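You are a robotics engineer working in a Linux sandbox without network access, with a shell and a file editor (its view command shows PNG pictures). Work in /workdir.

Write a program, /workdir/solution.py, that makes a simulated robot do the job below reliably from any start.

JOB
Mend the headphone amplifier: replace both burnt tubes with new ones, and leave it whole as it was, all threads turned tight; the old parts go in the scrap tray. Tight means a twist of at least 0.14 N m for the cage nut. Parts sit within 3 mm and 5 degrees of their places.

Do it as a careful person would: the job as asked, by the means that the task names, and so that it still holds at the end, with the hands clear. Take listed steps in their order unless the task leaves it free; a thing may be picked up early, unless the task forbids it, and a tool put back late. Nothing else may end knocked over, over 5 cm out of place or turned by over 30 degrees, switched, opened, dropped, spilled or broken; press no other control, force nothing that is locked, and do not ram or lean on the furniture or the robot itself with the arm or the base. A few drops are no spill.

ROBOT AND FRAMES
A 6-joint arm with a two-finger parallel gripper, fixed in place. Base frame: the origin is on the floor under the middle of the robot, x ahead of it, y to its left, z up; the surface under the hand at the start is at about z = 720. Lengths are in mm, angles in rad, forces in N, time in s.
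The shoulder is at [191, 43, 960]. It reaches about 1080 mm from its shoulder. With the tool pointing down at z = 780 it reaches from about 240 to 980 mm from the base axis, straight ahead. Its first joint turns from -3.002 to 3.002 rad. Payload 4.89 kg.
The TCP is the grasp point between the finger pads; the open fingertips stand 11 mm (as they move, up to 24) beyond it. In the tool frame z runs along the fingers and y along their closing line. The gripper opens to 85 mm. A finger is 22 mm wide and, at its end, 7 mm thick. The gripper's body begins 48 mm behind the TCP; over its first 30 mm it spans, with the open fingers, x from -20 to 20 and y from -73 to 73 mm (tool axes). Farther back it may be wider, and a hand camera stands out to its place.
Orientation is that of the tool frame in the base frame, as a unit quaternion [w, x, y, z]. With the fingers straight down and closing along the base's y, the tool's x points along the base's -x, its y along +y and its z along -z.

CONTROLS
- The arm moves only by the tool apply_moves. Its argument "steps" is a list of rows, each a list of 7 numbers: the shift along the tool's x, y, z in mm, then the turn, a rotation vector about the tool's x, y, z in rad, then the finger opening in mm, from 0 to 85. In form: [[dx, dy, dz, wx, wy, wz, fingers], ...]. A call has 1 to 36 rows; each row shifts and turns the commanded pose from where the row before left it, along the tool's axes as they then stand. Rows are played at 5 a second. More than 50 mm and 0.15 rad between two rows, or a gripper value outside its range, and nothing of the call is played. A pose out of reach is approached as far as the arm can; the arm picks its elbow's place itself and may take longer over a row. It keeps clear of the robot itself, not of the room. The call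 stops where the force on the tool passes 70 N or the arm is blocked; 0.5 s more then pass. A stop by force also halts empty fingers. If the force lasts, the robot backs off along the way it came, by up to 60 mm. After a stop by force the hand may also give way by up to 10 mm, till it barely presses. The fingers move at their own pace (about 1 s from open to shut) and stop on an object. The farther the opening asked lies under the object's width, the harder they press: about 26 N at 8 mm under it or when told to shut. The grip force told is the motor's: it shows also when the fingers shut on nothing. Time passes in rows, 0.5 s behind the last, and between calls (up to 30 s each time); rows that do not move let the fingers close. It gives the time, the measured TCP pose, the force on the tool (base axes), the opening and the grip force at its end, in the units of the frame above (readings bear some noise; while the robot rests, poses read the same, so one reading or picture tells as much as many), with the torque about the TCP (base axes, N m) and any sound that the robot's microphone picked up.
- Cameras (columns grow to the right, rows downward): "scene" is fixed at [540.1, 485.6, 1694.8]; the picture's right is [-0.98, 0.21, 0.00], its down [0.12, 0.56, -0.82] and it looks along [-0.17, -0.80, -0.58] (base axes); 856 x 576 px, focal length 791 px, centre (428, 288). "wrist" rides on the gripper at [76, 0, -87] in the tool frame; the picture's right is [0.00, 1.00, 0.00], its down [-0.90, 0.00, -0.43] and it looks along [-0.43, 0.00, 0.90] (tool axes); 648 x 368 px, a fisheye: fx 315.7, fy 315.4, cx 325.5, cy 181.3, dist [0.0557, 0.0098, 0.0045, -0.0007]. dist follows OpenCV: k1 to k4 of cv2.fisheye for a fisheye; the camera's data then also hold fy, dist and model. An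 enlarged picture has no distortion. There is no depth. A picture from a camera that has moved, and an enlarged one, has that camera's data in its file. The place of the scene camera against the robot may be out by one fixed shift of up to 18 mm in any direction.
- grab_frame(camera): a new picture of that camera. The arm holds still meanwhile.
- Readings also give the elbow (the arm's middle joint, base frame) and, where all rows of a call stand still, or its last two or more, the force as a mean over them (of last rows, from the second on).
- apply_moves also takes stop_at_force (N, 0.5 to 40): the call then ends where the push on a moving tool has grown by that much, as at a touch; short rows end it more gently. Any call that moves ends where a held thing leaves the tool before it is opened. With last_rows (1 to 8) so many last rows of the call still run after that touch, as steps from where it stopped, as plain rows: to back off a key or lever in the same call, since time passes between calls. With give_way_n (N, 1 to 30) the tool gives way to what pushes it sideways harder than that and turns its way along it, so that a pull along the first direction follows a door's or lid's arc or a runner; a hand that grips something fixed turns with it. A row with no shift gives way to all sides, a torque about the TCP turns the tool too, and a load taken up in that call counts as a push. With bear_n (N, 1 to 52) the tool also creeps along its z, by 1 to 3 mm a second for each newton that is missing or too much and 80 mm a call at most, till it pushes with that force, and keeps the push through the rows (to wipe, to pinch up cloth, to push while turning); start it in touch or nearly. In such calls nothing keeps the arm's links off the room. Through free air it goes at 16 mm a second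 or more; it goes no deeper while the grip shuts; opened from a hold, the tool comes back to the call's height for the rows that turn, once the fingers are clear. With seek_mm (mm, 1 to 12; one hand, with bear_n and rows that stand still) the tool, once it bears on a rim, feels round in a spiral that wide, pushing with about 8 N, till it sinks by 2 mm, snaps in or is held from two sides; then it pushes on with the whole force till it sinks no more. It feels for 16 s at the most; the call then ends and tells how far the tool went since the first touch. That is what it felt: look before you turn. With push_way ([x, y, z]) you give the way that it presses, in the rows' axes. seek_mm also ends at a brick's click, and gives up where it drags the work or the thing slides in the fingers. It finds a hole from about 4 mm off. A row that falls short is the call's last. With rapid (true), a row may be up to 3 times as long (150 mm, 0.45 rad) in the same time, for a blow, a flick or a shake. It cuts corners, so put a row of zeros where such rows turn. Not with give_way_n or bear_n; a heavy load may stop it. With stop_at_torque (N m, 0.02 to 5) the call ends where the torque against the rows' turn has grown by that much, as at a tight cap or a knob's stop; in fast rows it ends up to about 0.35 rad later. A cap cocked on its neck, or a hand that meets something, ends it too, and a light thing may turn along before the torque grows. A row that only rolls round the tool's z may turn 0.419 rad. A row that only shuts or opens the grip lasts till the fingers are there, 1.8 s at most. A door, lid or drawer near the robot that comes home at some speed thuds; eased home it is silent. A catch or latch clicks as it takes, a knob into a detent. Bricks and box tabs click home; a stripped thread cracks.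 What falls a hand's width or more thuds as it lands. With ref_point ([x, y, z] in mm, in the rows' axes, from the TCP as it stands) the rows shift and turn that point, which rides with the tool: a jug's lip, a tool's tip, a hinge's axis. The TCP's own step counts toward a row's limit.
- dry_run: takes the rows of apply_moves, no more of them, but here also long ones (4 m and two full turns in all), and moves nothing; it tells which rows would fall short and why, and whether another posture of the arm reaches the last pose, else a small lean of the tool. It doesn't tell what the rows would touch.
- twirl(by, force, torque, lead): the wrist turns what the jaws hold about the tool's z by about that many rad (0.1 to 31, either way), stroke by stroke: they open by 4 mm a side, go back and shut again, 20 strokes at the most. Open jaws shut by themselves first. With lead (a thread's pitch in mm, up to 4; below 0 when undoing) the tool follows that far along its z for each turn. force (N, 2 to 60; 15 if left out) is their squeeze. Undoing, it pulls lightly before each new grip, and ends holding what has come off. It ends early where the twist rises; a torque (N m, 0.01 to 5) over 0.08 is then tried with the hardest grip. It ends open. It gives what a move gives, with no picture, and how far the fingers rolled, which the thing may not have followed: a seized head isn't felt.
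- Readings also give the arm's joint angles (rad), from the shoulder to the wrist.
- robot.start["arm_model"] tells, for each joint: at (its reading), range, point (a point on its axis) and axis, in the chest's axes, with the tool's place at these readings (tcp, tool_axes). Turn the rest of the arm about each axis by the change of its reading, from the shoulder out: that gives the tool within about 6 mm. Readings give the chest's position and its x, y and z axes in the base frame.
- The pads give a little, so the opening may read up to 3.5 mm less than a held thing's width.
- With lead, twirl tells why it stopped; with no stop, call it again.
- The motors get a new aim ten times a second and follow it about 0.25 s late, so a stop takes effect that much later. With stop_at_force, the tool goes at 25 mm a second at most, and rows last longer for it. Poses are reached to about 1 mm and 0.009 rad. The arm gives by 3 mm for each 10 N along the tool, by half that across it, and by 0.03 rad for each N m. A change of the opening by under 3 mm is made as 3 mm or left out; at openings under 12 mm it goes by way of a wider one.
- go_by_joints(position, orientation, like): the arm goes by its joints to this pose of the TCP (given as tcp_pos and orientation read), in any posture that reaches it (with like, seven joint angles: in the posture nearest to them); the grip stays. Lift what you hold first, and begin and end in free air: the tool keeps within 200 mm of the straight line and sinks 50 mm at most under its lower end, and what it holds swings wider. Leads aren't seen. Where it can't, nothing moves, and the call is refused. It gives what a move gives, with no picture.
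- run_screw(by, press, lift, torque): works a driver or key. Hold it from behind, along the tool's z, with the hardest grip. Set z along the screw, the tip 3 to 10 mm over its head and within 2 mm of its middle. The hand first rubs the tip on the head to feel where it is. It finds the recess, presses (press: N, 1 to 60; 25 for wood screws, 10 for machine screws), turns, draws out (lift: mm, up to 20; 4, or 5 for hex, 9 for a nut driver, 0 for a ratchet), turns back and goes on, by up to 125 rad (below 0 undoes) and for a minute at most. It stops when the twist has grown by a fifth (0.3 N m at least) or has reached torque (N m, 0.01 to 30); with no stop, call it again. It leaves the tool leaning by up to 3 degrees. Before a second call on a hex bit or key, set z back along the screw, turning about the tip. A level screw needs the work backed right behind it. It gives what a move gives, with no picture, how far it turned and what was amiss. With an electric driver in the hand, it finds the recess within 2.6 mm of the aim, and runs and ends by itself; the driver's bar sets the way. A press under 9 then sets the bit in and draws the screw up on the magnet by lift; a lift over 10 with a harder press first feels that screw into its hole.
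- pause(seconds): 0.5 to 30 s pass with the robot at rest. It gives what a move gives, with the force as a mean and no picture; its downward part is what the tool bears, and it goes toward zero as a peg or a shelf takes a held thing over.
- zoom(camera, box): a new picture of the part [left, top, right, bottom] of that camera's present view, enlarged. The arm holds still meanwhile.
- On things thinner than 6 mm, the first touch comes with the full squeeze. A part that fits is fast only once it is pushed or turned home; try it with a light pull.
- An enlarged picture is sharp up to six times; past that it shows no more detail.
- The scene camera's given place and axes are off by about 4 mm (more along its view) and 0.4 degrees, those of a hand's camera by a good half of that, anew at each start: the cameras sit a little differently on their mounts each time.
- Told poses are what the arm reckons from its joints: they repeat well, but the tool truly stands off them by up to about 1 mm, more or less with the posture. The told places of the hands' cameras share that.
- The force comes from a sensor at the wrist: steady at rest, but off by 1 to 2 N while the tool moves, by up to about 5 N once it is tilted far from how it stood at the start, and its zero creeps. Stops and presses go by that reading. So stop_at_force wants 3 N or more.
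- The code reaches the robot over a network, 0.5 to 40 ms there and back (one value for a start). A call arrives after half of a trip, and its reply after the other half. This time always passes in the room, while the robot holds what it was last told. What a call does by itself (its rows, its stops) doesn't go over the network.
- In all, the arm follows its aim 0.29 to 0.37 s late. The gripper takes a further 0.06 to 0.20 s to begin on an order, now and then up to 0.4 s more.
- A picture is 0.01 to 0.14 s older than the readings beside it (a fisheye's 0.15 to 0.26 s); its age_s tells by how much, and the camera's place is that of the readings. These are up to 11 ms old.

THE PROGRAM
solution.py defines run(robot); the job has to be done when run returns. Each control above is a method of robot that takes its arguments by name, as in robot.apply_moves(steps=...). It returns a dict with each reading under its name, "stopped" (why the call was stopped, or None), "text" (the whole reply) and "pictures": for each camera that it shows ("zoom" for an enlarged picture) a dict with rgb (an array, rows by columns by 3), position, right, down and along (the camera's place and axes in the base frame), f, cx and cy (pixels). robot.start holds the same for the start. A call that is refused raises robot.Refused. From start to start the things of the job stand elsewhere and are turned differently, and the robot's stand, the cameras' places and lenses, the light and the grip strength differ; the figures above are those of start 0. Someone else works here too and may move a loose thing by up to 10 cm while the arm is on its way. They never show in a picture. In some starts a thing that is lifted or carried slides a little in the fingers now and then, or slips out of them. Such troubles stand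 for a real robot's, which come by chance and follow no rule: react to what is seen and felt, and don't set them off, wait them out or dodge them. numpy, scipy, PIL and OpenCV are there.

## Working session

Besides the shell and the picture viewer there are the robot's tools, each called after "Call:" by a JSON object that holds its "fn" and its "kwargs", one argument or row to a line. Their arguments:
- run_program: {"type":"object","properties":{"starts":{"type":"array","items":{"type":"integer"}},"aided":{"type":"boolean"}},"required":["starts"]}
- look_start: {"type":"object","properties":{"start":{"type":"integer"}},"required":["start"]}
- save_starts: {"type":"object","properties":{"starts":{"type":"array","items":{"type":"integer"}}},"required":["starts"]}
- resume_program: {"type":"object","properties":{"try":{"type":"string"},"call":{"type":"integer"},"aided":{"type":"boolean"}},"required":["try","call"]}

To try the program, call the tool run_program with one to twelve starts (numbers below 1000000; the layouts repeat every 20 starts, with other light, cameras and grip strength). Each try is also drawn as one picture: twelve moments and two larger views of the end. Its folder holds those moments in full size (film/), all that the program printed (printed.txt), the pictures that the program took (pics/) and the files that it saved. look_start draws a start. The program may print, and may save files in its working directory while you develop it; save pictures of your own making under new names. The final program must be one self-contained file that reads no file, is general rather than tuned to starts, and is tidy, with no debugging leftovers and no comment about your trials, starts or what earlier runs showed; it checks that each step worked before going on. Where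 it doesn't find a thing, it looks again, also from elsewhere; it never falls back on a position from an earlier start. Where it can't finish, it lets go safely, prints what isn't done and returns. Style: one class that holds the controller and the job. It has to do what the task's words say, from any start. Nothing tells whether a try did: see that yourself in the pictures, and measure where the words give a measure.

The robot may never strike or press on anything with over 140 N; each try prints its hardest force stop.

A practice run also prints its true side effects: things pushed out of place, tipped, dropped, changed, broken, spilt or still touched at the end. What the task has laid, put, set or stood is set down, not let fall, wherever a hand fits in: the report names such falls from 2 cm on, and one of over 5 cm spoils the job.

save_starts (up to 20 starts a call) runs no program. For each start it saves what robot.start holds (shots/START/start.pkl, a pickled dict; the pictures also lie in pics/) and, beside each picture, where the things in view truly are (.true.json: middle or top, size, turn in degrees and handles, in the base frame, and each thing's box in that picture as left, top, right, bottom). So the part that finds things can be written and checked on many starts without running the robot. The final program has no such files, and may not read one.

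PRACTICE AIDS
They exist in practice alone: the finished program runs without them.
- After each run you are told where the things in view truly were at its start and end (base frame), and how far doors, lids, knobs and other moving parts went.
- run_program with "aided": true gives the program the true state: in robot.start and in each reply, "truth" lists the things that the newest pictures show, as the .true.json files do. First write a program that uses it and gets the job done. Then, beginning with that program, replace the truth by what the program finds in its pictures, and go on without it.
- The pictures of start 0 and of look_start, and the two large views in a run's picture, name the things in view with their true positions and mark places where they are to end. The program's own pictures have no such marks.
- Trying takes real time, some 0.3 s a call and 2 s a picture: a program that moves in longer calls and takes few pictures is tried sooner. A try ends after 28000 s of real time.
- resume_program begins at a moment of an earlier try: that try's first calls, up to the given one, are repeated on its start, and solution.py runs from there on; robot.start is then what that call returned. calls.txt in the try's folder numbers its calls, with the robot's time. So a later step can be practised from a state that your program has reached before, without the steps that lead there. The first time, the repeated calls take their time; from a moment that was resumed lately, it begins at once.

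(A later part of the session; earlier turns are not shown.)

```bash
cd /workdir && ls dev && wc -l dev/main.py && sed -n 1,420p dev/main.py
```

```text
__pycache__
base.py
d2.py
dims.py
droppics.py
drops.py
e1.py
e2.py
e3.py
e4.py
e5.py
e6.py
ed.py
hook.py
lg.sh
main.py
main_009.py
main_010.py
mk.sh
mont.py
off.py
sum.sh
tools.py
vis.py
x1.py
1338 dev/main.py
"""Mends the headphone amplifier: takes it apart, swaps both tubes and builds it up again.

Things are found with the hand camera by fitting their known shapes to colours and edges.
Poses are 4x4 matrices in the base frame, in mm and rad; a thing's origin is the middle of its foot.
"""
import itertools
from types import SimpleNamespace

import cv2
import numpy as np
from scipy.optimize import differential_evolution, least_squares
from scipy.spatial.transform import Rotation

TABLE = 720.0
UP = np.array([0.0, 0.0, 1.0])
DOWN = np.diag([-1.0, 1.0, -1.0, 1.0])  # the tool pointing down, closing along y

# The arm: first joint's axis, shoulder height, length, the wrist's offsets and its usable roll.
BASE = np.array([60.0, 0.0])
SHOULDER, ARM, WRIST_SIDE, WRIST_BACK, WRIST, ROLL = 960.0, 816.0, 133.7, 100.0, 242.0, 2.93

LEAN, PLAY = 0.75, 14.0  # the hand's lean for standing a part up; how much wider than a part the jaws open

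PITCH = 1.0  # of the studs' thread
FLATS, CORNERS, FACE = 20.4, 22.1, np.pi / 4  # the octagonal nut: its widths, and the turn from flat to flat
TWIST, ENOUGH = 0.24, 0.175  # N m to which the nuts are turned, or at which the jaws may slip; 0.14 is tight
CLUTTER, TALL = TABLE + 140, TABLE + 280  # assumed tops of things of unknown shape: at their edges, and at most
CELL, CORNER, CELLS = 5.0, np.array([-300.0, -1150.0]), (460, 290)  # the map of the table

# Colours against the table's green: log of red/green, of blue/green and of brightness; middle and width.
COLOURS = {
    "green": ((0.0, 0.0, -0.25), (0.11, 0.1, 1.2)),
    "dark": ((0.2, 0.15, -1.2), (0.15, 0.15, 0.85)),
    "metal": ((0.19, 0.13, 0.15), (0.12, 0.12, 0.85)),
    "cream": ((0.21, 0.07, 0.2), (0.11, 0.13, 0.7)),
    "brown": ((0.48, -0.05, -0.45), (0.2, 0.14, 0.8)),
    "red": ((1.0, 0.06, -1.0), (0.45, 0.22, 1.5)),
    "wood": ((0.35, -0.13, -0.05), (0.15, 0.16, 0.7)),
}


# ---------------------------------------------------------------- poses

def pose(shift=(0, 0, 0), turn=(0, 0, 0)):
    matrix = np.eye(4)
    matrix[:3, :3] = Rotation.from_rotvec(turn).as_matrix()
    matrix[:3, 3] = shift
    return matrix


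def level(x=0.0, y=0.0, z=0.0, yaw=0.0):
    return pose((x, y, z), (0, 0, yaw))


def raised(matrix, height):
    return pose(height * UP) @ matrix


def inverse(matrix):
    return np.linalg.inv(matrix)


def apply(matrix, points):
    return np.asarray(points, float) @ matrix[:3, :3].T + matrix[:3, 3]


def turn_of(matrix):
    return Rotation.from_matrix(matrix[:3, :3]).as_rotvec()


def yaw_of(matrix):
    return np.arctan2(-matrix[0, 1], matrix[1, 1])


def apart(one, other):
    """The level distance between two poses."""
    return np.linalg.norm(one[:2, 3] - other[:2, 3])


def shift_between(one, other):
    """How far two level poses differ, a turn counted at 100 mm from the middle."""
    return max(apart(one, other), 100 * abs(wrap(yaw_of(one) - yaw_of(other))))


def wrap(angle):
    return (angle + np.pi) % (2 * np.pi) - np.pi


def unit(vectors):
    return vectors / (np.linalg.norm(vectors, axis=-1, keepdims=True) + 1e-9)


def turns(count):
    return np.arange(count) * 2 * np.pi / count


# ---------------------------------------------------------------- the arm

def posture(tool):
    """How the arm holds a tool pose: the tool's lean and yaw, the wrist's roll and the reach to spare."""
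    lean = unit(np.cross(-UP, tool[:3, 2])) * np.arccos(np.clip(-tool[2, 2], -1, 1))
    wrist = tool[:3, 3] - WRIST * tool[:3, 2] - [*BASE, SHOULDER]
    out = np.sqrt(max(wrist[:2] @ wrist[:2] - WRIST_SIDE ** 2, 1))
    bearing = np.arctan2(wrist[1], wrist[0]) - np.arctan2(WRIST_SIDE, out)
    roll = wrap(bearing - yaw_of(pose(turn=-lean) @ tool))
    pitch = np.arctan2(tool[:2, 2] @ [np.cos(bearing), np.sin(bearing)], -tool[2, 2])
    span = np.hypot(out - WRIST_BACK * np.cos(pitch), wrist[2] - WRIST_BACK * np.sin(pitch))
    return SimpleNamespace(lean=lean, bearing=bearing, yaw=bearing - roll, roll=roll, spare=min(ARM - span, out - 260))


def within_reach(tool):
    """The pose, drawn towards the base if it lies too far out."""
    inward = pose((*5 * unit(BASE - tool[:2, 3]), 0))
    while posture(tool).spare < 12 and np.linalg.norm(tool[:2, 3] - BASE) > 500:
        tool = inward @ tool
    return tool


def swing(start, end, step):
    """Poses from start to end, round the base, eased in and out, and with the wrist's roll kept in range."""
    def coordinates(tool):
        (x, y), arm = tool[:2, 3] - BASE, posture(tool)
        return np.r_[np.arctan2(y, x), np.hypot(x, y), tool[2, 3], arm.yaw, arm.lean]

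    first, change = coordinates(start), coordinates(end) - coordinates(start)
    length = np.linalg.norm(change[:3] * [first[1] + max(change[1], 0), 1, 1])
    need = max(length / step, np.linalg.norm(np.r_[change[3:]]) / 0.135)
    if need < 0.002:
        return []
    count = int(np.ceil(need + 1.6)) if need > 0.1 else 1
    pace = np.minimum(1, 0.4 * np.minimum(np.arange(1, count + 1), np.arange(count, 0, -1)))
    return [pose((*BASE + radius * np.array([np.cos(angle), np.sin(angle)]), z), lean) @ level(yaw=yaw) @ DOWN
            for angle, radius, z, yaw, *lean in first + np.outer(np.cumsum(pace) / pace.sum(), change)]


def outlook(bearing, radius, z):
    """A tool pose from which the camera looks down and outward."""
    return level(*BASE, z, bearing) @ level(radius) @ DOWN


# ---------------------------------------------------------------- shapes

def line(start, end, step=3.0):
    """Edge samples, one to a row: the point and its tangent."""
    start, end = np.array(start, float), np.array(end, float)
    count = max(2, int(np.linalg.norm(end - start) / step))
    points = start + (np.arange(count)[:, None] + 0.5) / count * (end - start)
    return np.c_[points, np.tile(unit(end - start), (count, 1))]


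def ring(radius, z, x=0.0, y=0.0, count=40):
    cos, sin, zero = np.cos(turns(count)), np.sin(turns(count)), np.zeros(count)
    return np.c_[x + radius * cos, y + radius * sin, z + zero, -sin, cos, zero]


def frame(half_x, half_y, z, x=0.0, y=0.0, corner=0.5, step=3.0):
    a, b = half_x - corner, half_y - corner
    return np.vstack([line((x - a, y + s * half_y, z), (x + a, y + s * half_y, z), step) for s in (-1, 1)]
                     + [line((x + s * half_x, y - b, z), (x + s * half_x, y + b, z), step) for s in (-1, 1)])


def box(half_x, half_y, low, high, x=0.0, y=0.0):
    return x, y, half_x, half_y, low, high, False


def rod(radius, low, high, x=0.0, y=0.0):
    return x, y, radius, radius, low, high, True


def patch(colour, z, xs, ys):
    """Coloured spots, the same on both sides of x = 0."""
    return [(x, y, z, colour) for x in sorted({*xs, *(-x for x in xs)}) for y in ys]


def wreath(colour, z, radius, count=8):
    return [(x, y, z, colour) for x, y in ring(radius, z, count=count)[:, :2]]


def shape(edges, solids=(), rods=(), domes=(), spots=()):
    """Fixed edges, solids that hide and obstruct, rods and domes seen by their outline, and coloured spots."""
    return SimpleNamespace(edges=np.vstack(edges), solids=list(solids), rods=list(rods), domes=list(domes),
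                           spots=list(spots))


def shifted(form, x, y, z):
    def moved(solids):
        return [(s[0] + x, s[1] + y, s[2], s[3], s[4] + z, s[5] + z, s[6]) for s in solids]
    return shape([form.edges + [x, y, z, 0, 0, 0]], moved(form.solids), moved(form.rods),
                 spots=[(u + x, v + y, w + z, colour) for u, v, w, colour in form.spots])


def joined(forms):
    """One shape out of several, the first standing on the table, with the spots that show from above."""
    solids = [solid for form in forms for solid in form.solids]
    spots = forms[0].spots + [spot for form in forms[1:] for spot in form.spots if spot[3] != "green"]
    covered = hidden(5000 * UP, np.array([spot[:3] for spot in spots], float), [(solids, np.eye(4), -2.0)])
    return shape([form.edges for form in forms], solids, [one for form in forms for one in form.rods],
                 forms[0].domes, list(itertools.compress(spots, ~covered)))


SIDES = (-1, 1)
STUD, PIN, SOCKET = 99.0, 70.0, 32.0  # along the amplifier's x; its y runs to the back
SOCKET_RIM = shape([ring(16.5, 57), ring(10.1, 57)], [rod(16.5, 45, 57)])
PIN_TIP = shape([ring(2.8, 141.2, count=24)], [rod(2.8, 124, 141.2), rod(4.8, 45, 124)], [rod(2.8, 134, 141)])
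STUD_TIP = shape([ring(1.9, 164, count=16), ring(5.4, 153.2, count=20)], [rod(3, 153, 163.3), rod(5.4, 45, 153.2)],
                 [rod(3, 157, 163)])
CHASSIS = shape(
    [frame(119.7, 79.9, 44.6, y=34.1, corner=4)]
    + [line((s * 131.7, -42, 46), (s * 131.7, 110, 46)) for s in SIDES]
    + [frame(31.4, 24.1, z, s * 77.7, 81.2, corner=5) for s in SIDES for z in (47, 96.4)]
    + [ring(12.7, 89.2, s * 18, 83.9) for s in SIDES],
    [box(119.7, 79.9, 0, 44.6, y=34.1)] + [box(6, 82, 0, 44.6, s * 125.7, 34) for s in SIDES]
    + [box(31.4, 24.1, 45, 96.4, s * 77.7, 81.2) for s in SIDES] + [rod(12.7, 45, 89.2, s * 18, 83.9) for s in SIDES],
    spots=patch("cream", 45, (0, 55, 108), (-40, -24)) + patch("cream", 45, (0, 55), (26,))
    + patch("dark", 96, (55, 100), (66, 97)) + patch("metal", 89, (18,), (84,)) + patch("brown", 46, (126,), (-35, 30))
    + patch("green", 45, (152,), (-30, 40, 110)) + patch("green", 45, (0, 100), (-80,)))
AMPLIFIER = [CHASSIS] + [shifted(form, s * x, 0, 0) for s in SIDES
                         for form, x in ((SOCKET_RIM, SOCKET), (PIN_TIP, PIN), (STUD_TIP, STUD))]
CAGE = shape(
    [frame(114, 34, 110)] + [ring(3.6, 110, s * STUD, count=16) for s in SIDES]
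    + [line((s * x, -23, 110), (s * x, 23, 110), 5) for s in SIDES for slot in range(44, 77, 8)
       for x in (slot - 1.5, slot + 1.5)],
    [box(114, 34, 0, 110), box(24, 7, 110, 132)],
    spots=patch("dark", 110, (0, 35, 75, 109), (-28, 28)) + patch("brown", 132, (0, 9, 18), (0,))
    + patch("green", 110, (0, 70), (-48, 48)) + patch("green", 110, (128,), (-15, 15)))
CAGE_TOPPLED = shape(
    [frame(114, 34, 110), frame(114, 34, 106), frame(24, 7, 132)]
    + [line((s * 24, y, 110), (s * 24, y, 132)) for s in SIDES for y in (-7, 7)]
    + [line((-114, -34, z), (114, -34, z)) for z in (0, 9.5)]
    + [line((s * 114, -34, z), (s * 114, 34, z)) for s in SIDES for z in (0, 9.5)],
    [box(114, 34, 106, 110), box(24, 7, 110, 132)],
    [rod(1.3, 10, 104, x, -31.6) for x in np.linspace(-111.6, 111.6, 19)],
    spots=patch("dark", 108, (0, 35, 75, 109), (-28, 28)) + patch("dark", 4, (0, 35, 75, 109), (-32,))
    + patch("brown", 123, (0, 9, 18), (0,)) + patch("green", -14, (0, 70), (-32,)) + patch("green", 55, (130,), (-32,)))
NUT = shape([ring(11.1, 15), ring(3.3, 15, count=20), ring(11, 4.8)], [rod(11, 4.8, 15), rod(6, 0, 4.8)],
            [rod(11, 5.5, 14)], spots=wreath("metal", 15, 7.5) + wreath("green", 15, 18))
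CAP = shape([ring(7.95, 15), ring(8, 0.7)], [rod(8, 0, 14.5)], [rod(8, 1, 13)],
            spots=wreath("metal", 15, 4.5, 6) + [(0, 0, 15, "metal")] + wreath("green", 11, 15))
RETAINER = shape(
    [frame(82, 17, 8)] + [ring(r, 8, s * x) for s in SIDES for r, x in ((3.5, PIN), (9.8, SOCKET))],
    [box(82, 17, 0, 8)],
    spots=patch("red", 8, (0, 16, 50, 77), (-11, 11)) + patch("green", 8, (0, 60), (-27, 27))
    + patch("green", 8, (92,), (-8, 8)))
RETAINER_TOPPLED = shape([RETAINER.edges, frame(82, 17, 0)], RETAINER.solids, spots=RETAINER.spots)
TUBE = shape([ring(4.2, 80, count=20), ring(9.25, 75.8), ring(16, 10), ring(16, 24.8)],
             [rod(9.5, 0, 10), rod(16, 10, 24.8), rod(14.4, 24.8, 66), rod(9.2, 66, 75.8)],
             [rod(16, 10, 24.8), rod(14.4, 29, 60)], [(14.7, 65.2, 62, 74)])
STAND = shape([frame(24, 60, 20)] + [ring(10.6, 20, y=s * 33, count=24) for s in SIDES], [box(24, 60, 0, 20)],
              spots=patch("wood", 20, (19,), (-54, -15, 0, 15, 54)) + patch("wood", 20, (0,), (0,))
              + patch("green", 20, (36,), (-45, 0, 45)) + patch("green", 20, (14,), (-74, 74)))
TRAY = shape([frame(54.7, 84.4, 27, corner=12), frame(52.2, 81.7, 27.5, corner=12)],
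             [box(55, 85, 0, 4)] + [box(2, 85, 0, 27, x=s * 53) for s in SIDES]
             + [box(55, 2, 0, 27, y=s * 83) for s in SIDES],
             spots=patch("red", 27, (0, 46), (-76, -38, 0, 38, 76)) + patch("green", 14, (74,), (-60, 0, 60))
             + patch("green", 14, (30,), (-106, 106)))


def finger_reach(gap):
    """How far the fingertips stand beyond the TCP."""
    return np.sqrt(57.06 ** 2 - (gap / 2 - 5) ** 2) - 32.3


def gripper(gap):
    """Fingers, links and palm as solids in the tool frame."""
    tip, inner = finger_reach(gap), gap / 2
    solids = [box(20, 45, -80, -48)]
    for side in SIDES:
        solids += [box(11, 3.8, tip - 38, tip, y=side * (inner + 3.8)),
                   box(8, 4, tip - 38, tip - 6, y=side * (inner + 11)),
                   box(14, 14, tip - 55, tip - 30, y=side * (inner + 17)),
                   box(20, 16 + inner / 4, -62, tip - 44, y=side * (28 + inner * 0.45))]
    return solids


WRIST_AND_CAMERA = [rod(44, -300, -80), box(32, 24, -115, -72, x=70)]


def points_in(solids, step=9.0):
    """Points that fill the solids."""
    found = []
    for x, y, half_x, half_y, low, high, is_round in solids:
        spans = (-half_x, half_x), (-half_y, half_y), (low, high)
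        points = np.array(list(itertools.product(*(np.linspace(a, b, min(2 + int((b - a) / step), 7))
                                                   for a, b in spans))))
        if is_round:
            points[:, :2] *= half_x / np.maximum(np.hypot(points[:, :1], points[:, 1:2]), half_x)
        found.append(points + [x, y, 0])
    return np.vstack(found)


def clearance(points, solid):
    """How near the points come to a solid, or to the space under it."""
    x, y, half_x, half_y, _, high, is_round = solid
    across = np.abs(points[:, :2] - (x, y))
    beside = np.hypot(*across.T) - half_x if is_round else (across - (half_x, half_y)).max(1)
    return np.maximum(beside, points[:, 2] - high).min()


def outline(form, eye):
    """The edge samples of a shape as seen from a point given in its own frame."""
    found = [form.edges]
    for x, y, radius, _, low, high, _ in form.rods:
        distance = np.hypot(eye[0] - x, eye[1] - y)
        if distance > 1.2 * radius:
            for side in SIDES:
                angle = np.arctan2(eye[1] - y, eye[0] - x) + side * np.arccos(radius / distance)
                u, v = x + radius * np.cos(angle), y + radius * np.sin(angle)
                found.append(line((u, v, low), (u, v, high), max(1.2, (high - low) / 10)))
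    for radius, z, low, high in form.domes:
        sight = eye - z * UP
        distance = np.linalg.norm(sight)
        across = unit(np.cross(sight, [0.01, 1, 0.01]))
        axes = np.array([across, np.cross(sight / distance, across), sight / distance])
        rim = ring(radius * np.sqrt(1 - (radius / distance) ** 2), radius ** 2 / distance, count=56)
        rim = np.c_[rim[:, :3] @ axes + z * UP, rim[:, 3:] @ axes]
        found.append(rim[(rim[:, 2] >= low) & (rim[:, 2] <= high)])
    return np.vstack(found)


def hidden(eye, points, bodies):
    """Which points lie behind or in the bodies, (solids, pose, growth) each, seen from the eye."""
    result = np.zeros(len(points), bool)
    for solids, place, grow in bodies:
        back = inverse(place)
        start = apply(back, eye)
        rays = apply(back, points) - start + 1e-9
        for x, y, half_x, half_y, low, high, is_round in solids:
            one = (np.array([x - half_x, y - half_y, low]) - grow - start) / rays
            two = (np.array([x + half_x, y + half_y, high]) + grow - start) / rays
            enter, leave = np.minimum(one, two).max(1), np.maximum(one, two).min(1)
            if is_round:
                offset = start[:2] - (x, y)
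                a, b = (rays[:, :2] ** 2).sum(1), rays[:, :2] @ offset
                root = np.sqrt(np.maximum(b * b - a * (offset @ offset - (half_x + grow) ** 2), 0))
                enter, leave = np.maximum(enter, (-b - root) / a), np.minimum(leave, (-b + root) / a)
            result |= (enter < leave) & (enter < 1) & (leave > 0)
    return result


# ---------------------------------------------------------------- pictures

def table_green(picture):
    """The colour of the table top, which is the white balance for all other colours."""
    rgb = np.asarray(picture["rgb"], float)[::3, ::3].reshape(-1, 3)
    red, green, blue = rgb.T
    top = (green > 1.08 * red) & (green > blue) & (green > 45)
    return np.median(rgb[top], 0) if top.sum() > 500 else None


def make_view(picture, mount, green):
    """A picture with its camera's pose and model, its colours and their gradients."""
    told = np.eye(4)
    axes = np.array([picture["right"], picture["down"], picture["along"]], float).T
    told[:3, :3], told[:3, 3] = Rotation.from_matrix(axes).as_matrix(), picture["position"]
    rgb = np.asarray(picture["rgb"], np.float32)
    soft = cv2.GaussianBlur(np.log(rgb + 25), (0, 0), 1.0)
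    tone = np.log((cv2.GaussianBlur(rgb, (0, 0), 0.8) + 8) / (green + 8)).astype(np.float32)
    return SimpleNamespace(camera=told @ mount, dist=picture.get("dist"), size=np.array(rgb.shape[1::-1]), bodies=[],
                           focal=np.array([picture["f"], picture.get("fy", picture["f"])]),
                           centre=np.array([picture["cx"], picture["cy"]]) - 0.5,
                           tone=tone @ np.float32([[1, 0, 0], [-1, -1, 1], [0, 1, 0]]),
                           gx=cv2.Sobel(soft, -1, 1, 0, scale=1 / 8), gy=cv2.Sobel(soft, -1, 0, 1, scale=1 / 8))


def among(view, bodies):
    """The view, with these bodies hiding things as well."""
    return SimpleNamespace(**{**vars(view), "bodies": view.bodies + bodies})


def project(view, points, camera=None):
    camera = view.camera if camera is None else camera
    local = (points - camera[:3, 3]) @ camera[:3, :3]
    if view.dist is None:
        flat = local[..., :2] / np.maximum(local[..., 2:], 1e-3)
    else:
        radius = np.linalg.norm(local[..., :2], axis=-1, keepdims=True) + 1e-9
        angle = np.minimum(np.arctan2(radius, local[..., 2:]), 1.5)
        flat = local[..., :2] / radius * angle * np.polyval([*view.dist[::-1], 1], angle ** 2)
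    return flat * view.focal + view.centre


def in_picture(view, pixels):
    return ((pixels >= 3) & (pixels < view.size - 4)).all(-1)


def sample(image, pixels):
    pixels = np.clip(pixels, -1e4, 1e4).astype(np.float32)
    return cv2.remap(image, pixels[..., 0], pixels[..., 1], cv2.INTER_LINEAR)


def on_map(chart, points):
    """What a map of the table holds under the points."""
    columns, rows = np.moveaxis(np.rint((points[..., :2] - CORNER) / CELL).astype(int), -1, 0)
    return chart[np.clip(rows, 0, CELLS[0] - 1), np.clip(columns, 0, CELLS[1] - 1)]


def likeness(tones, colour):
    middle, width = COLOURS[colour]
    return np.exp(-(((tones - middle) / width) ** 2).sum(-1) ** 2).astype(np.float32)


def in_sight(view, pixels, bodies):
    """Which of a grid of pixels lie in the picture and outside the outlines of the bodies."""
    clear = np.ones(view.size[::-1], np.uint8)
    for solids, place, grow in bodies:
        for solid in solids:
            grown = np.add(solid[:6], [0, 0, grow + 1, grow + 1, -grow, grow])
            corners = project(view, apply(place, points_in([(*grown, solid[6])], 15)))
            cv2.fillConvexPoly(clear, cv2.convexHull(np.clip(corners, -5000, 5000).astype(np.int32)), 0)
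    return in_picture(view, pixels) & (sample(clear, pixels) > 0)


def colour_match(view, form, place):
    """How well the shape's spots that are in sight have their colours."""
    points = apply(place, np.reshape([spot[:3] for spot in form.spots], (-1, 3)))
    pixels = project(view, points)
    seen = in_picture(view, pixels) & ~hidden(view.camera[:3, 3], points, [(form.solids, place, -2.0)] + view.bodies)
    if seen.sum() < 4:
        return 1.0
    tones = sample(view.tone, pixels[None])[0]
```

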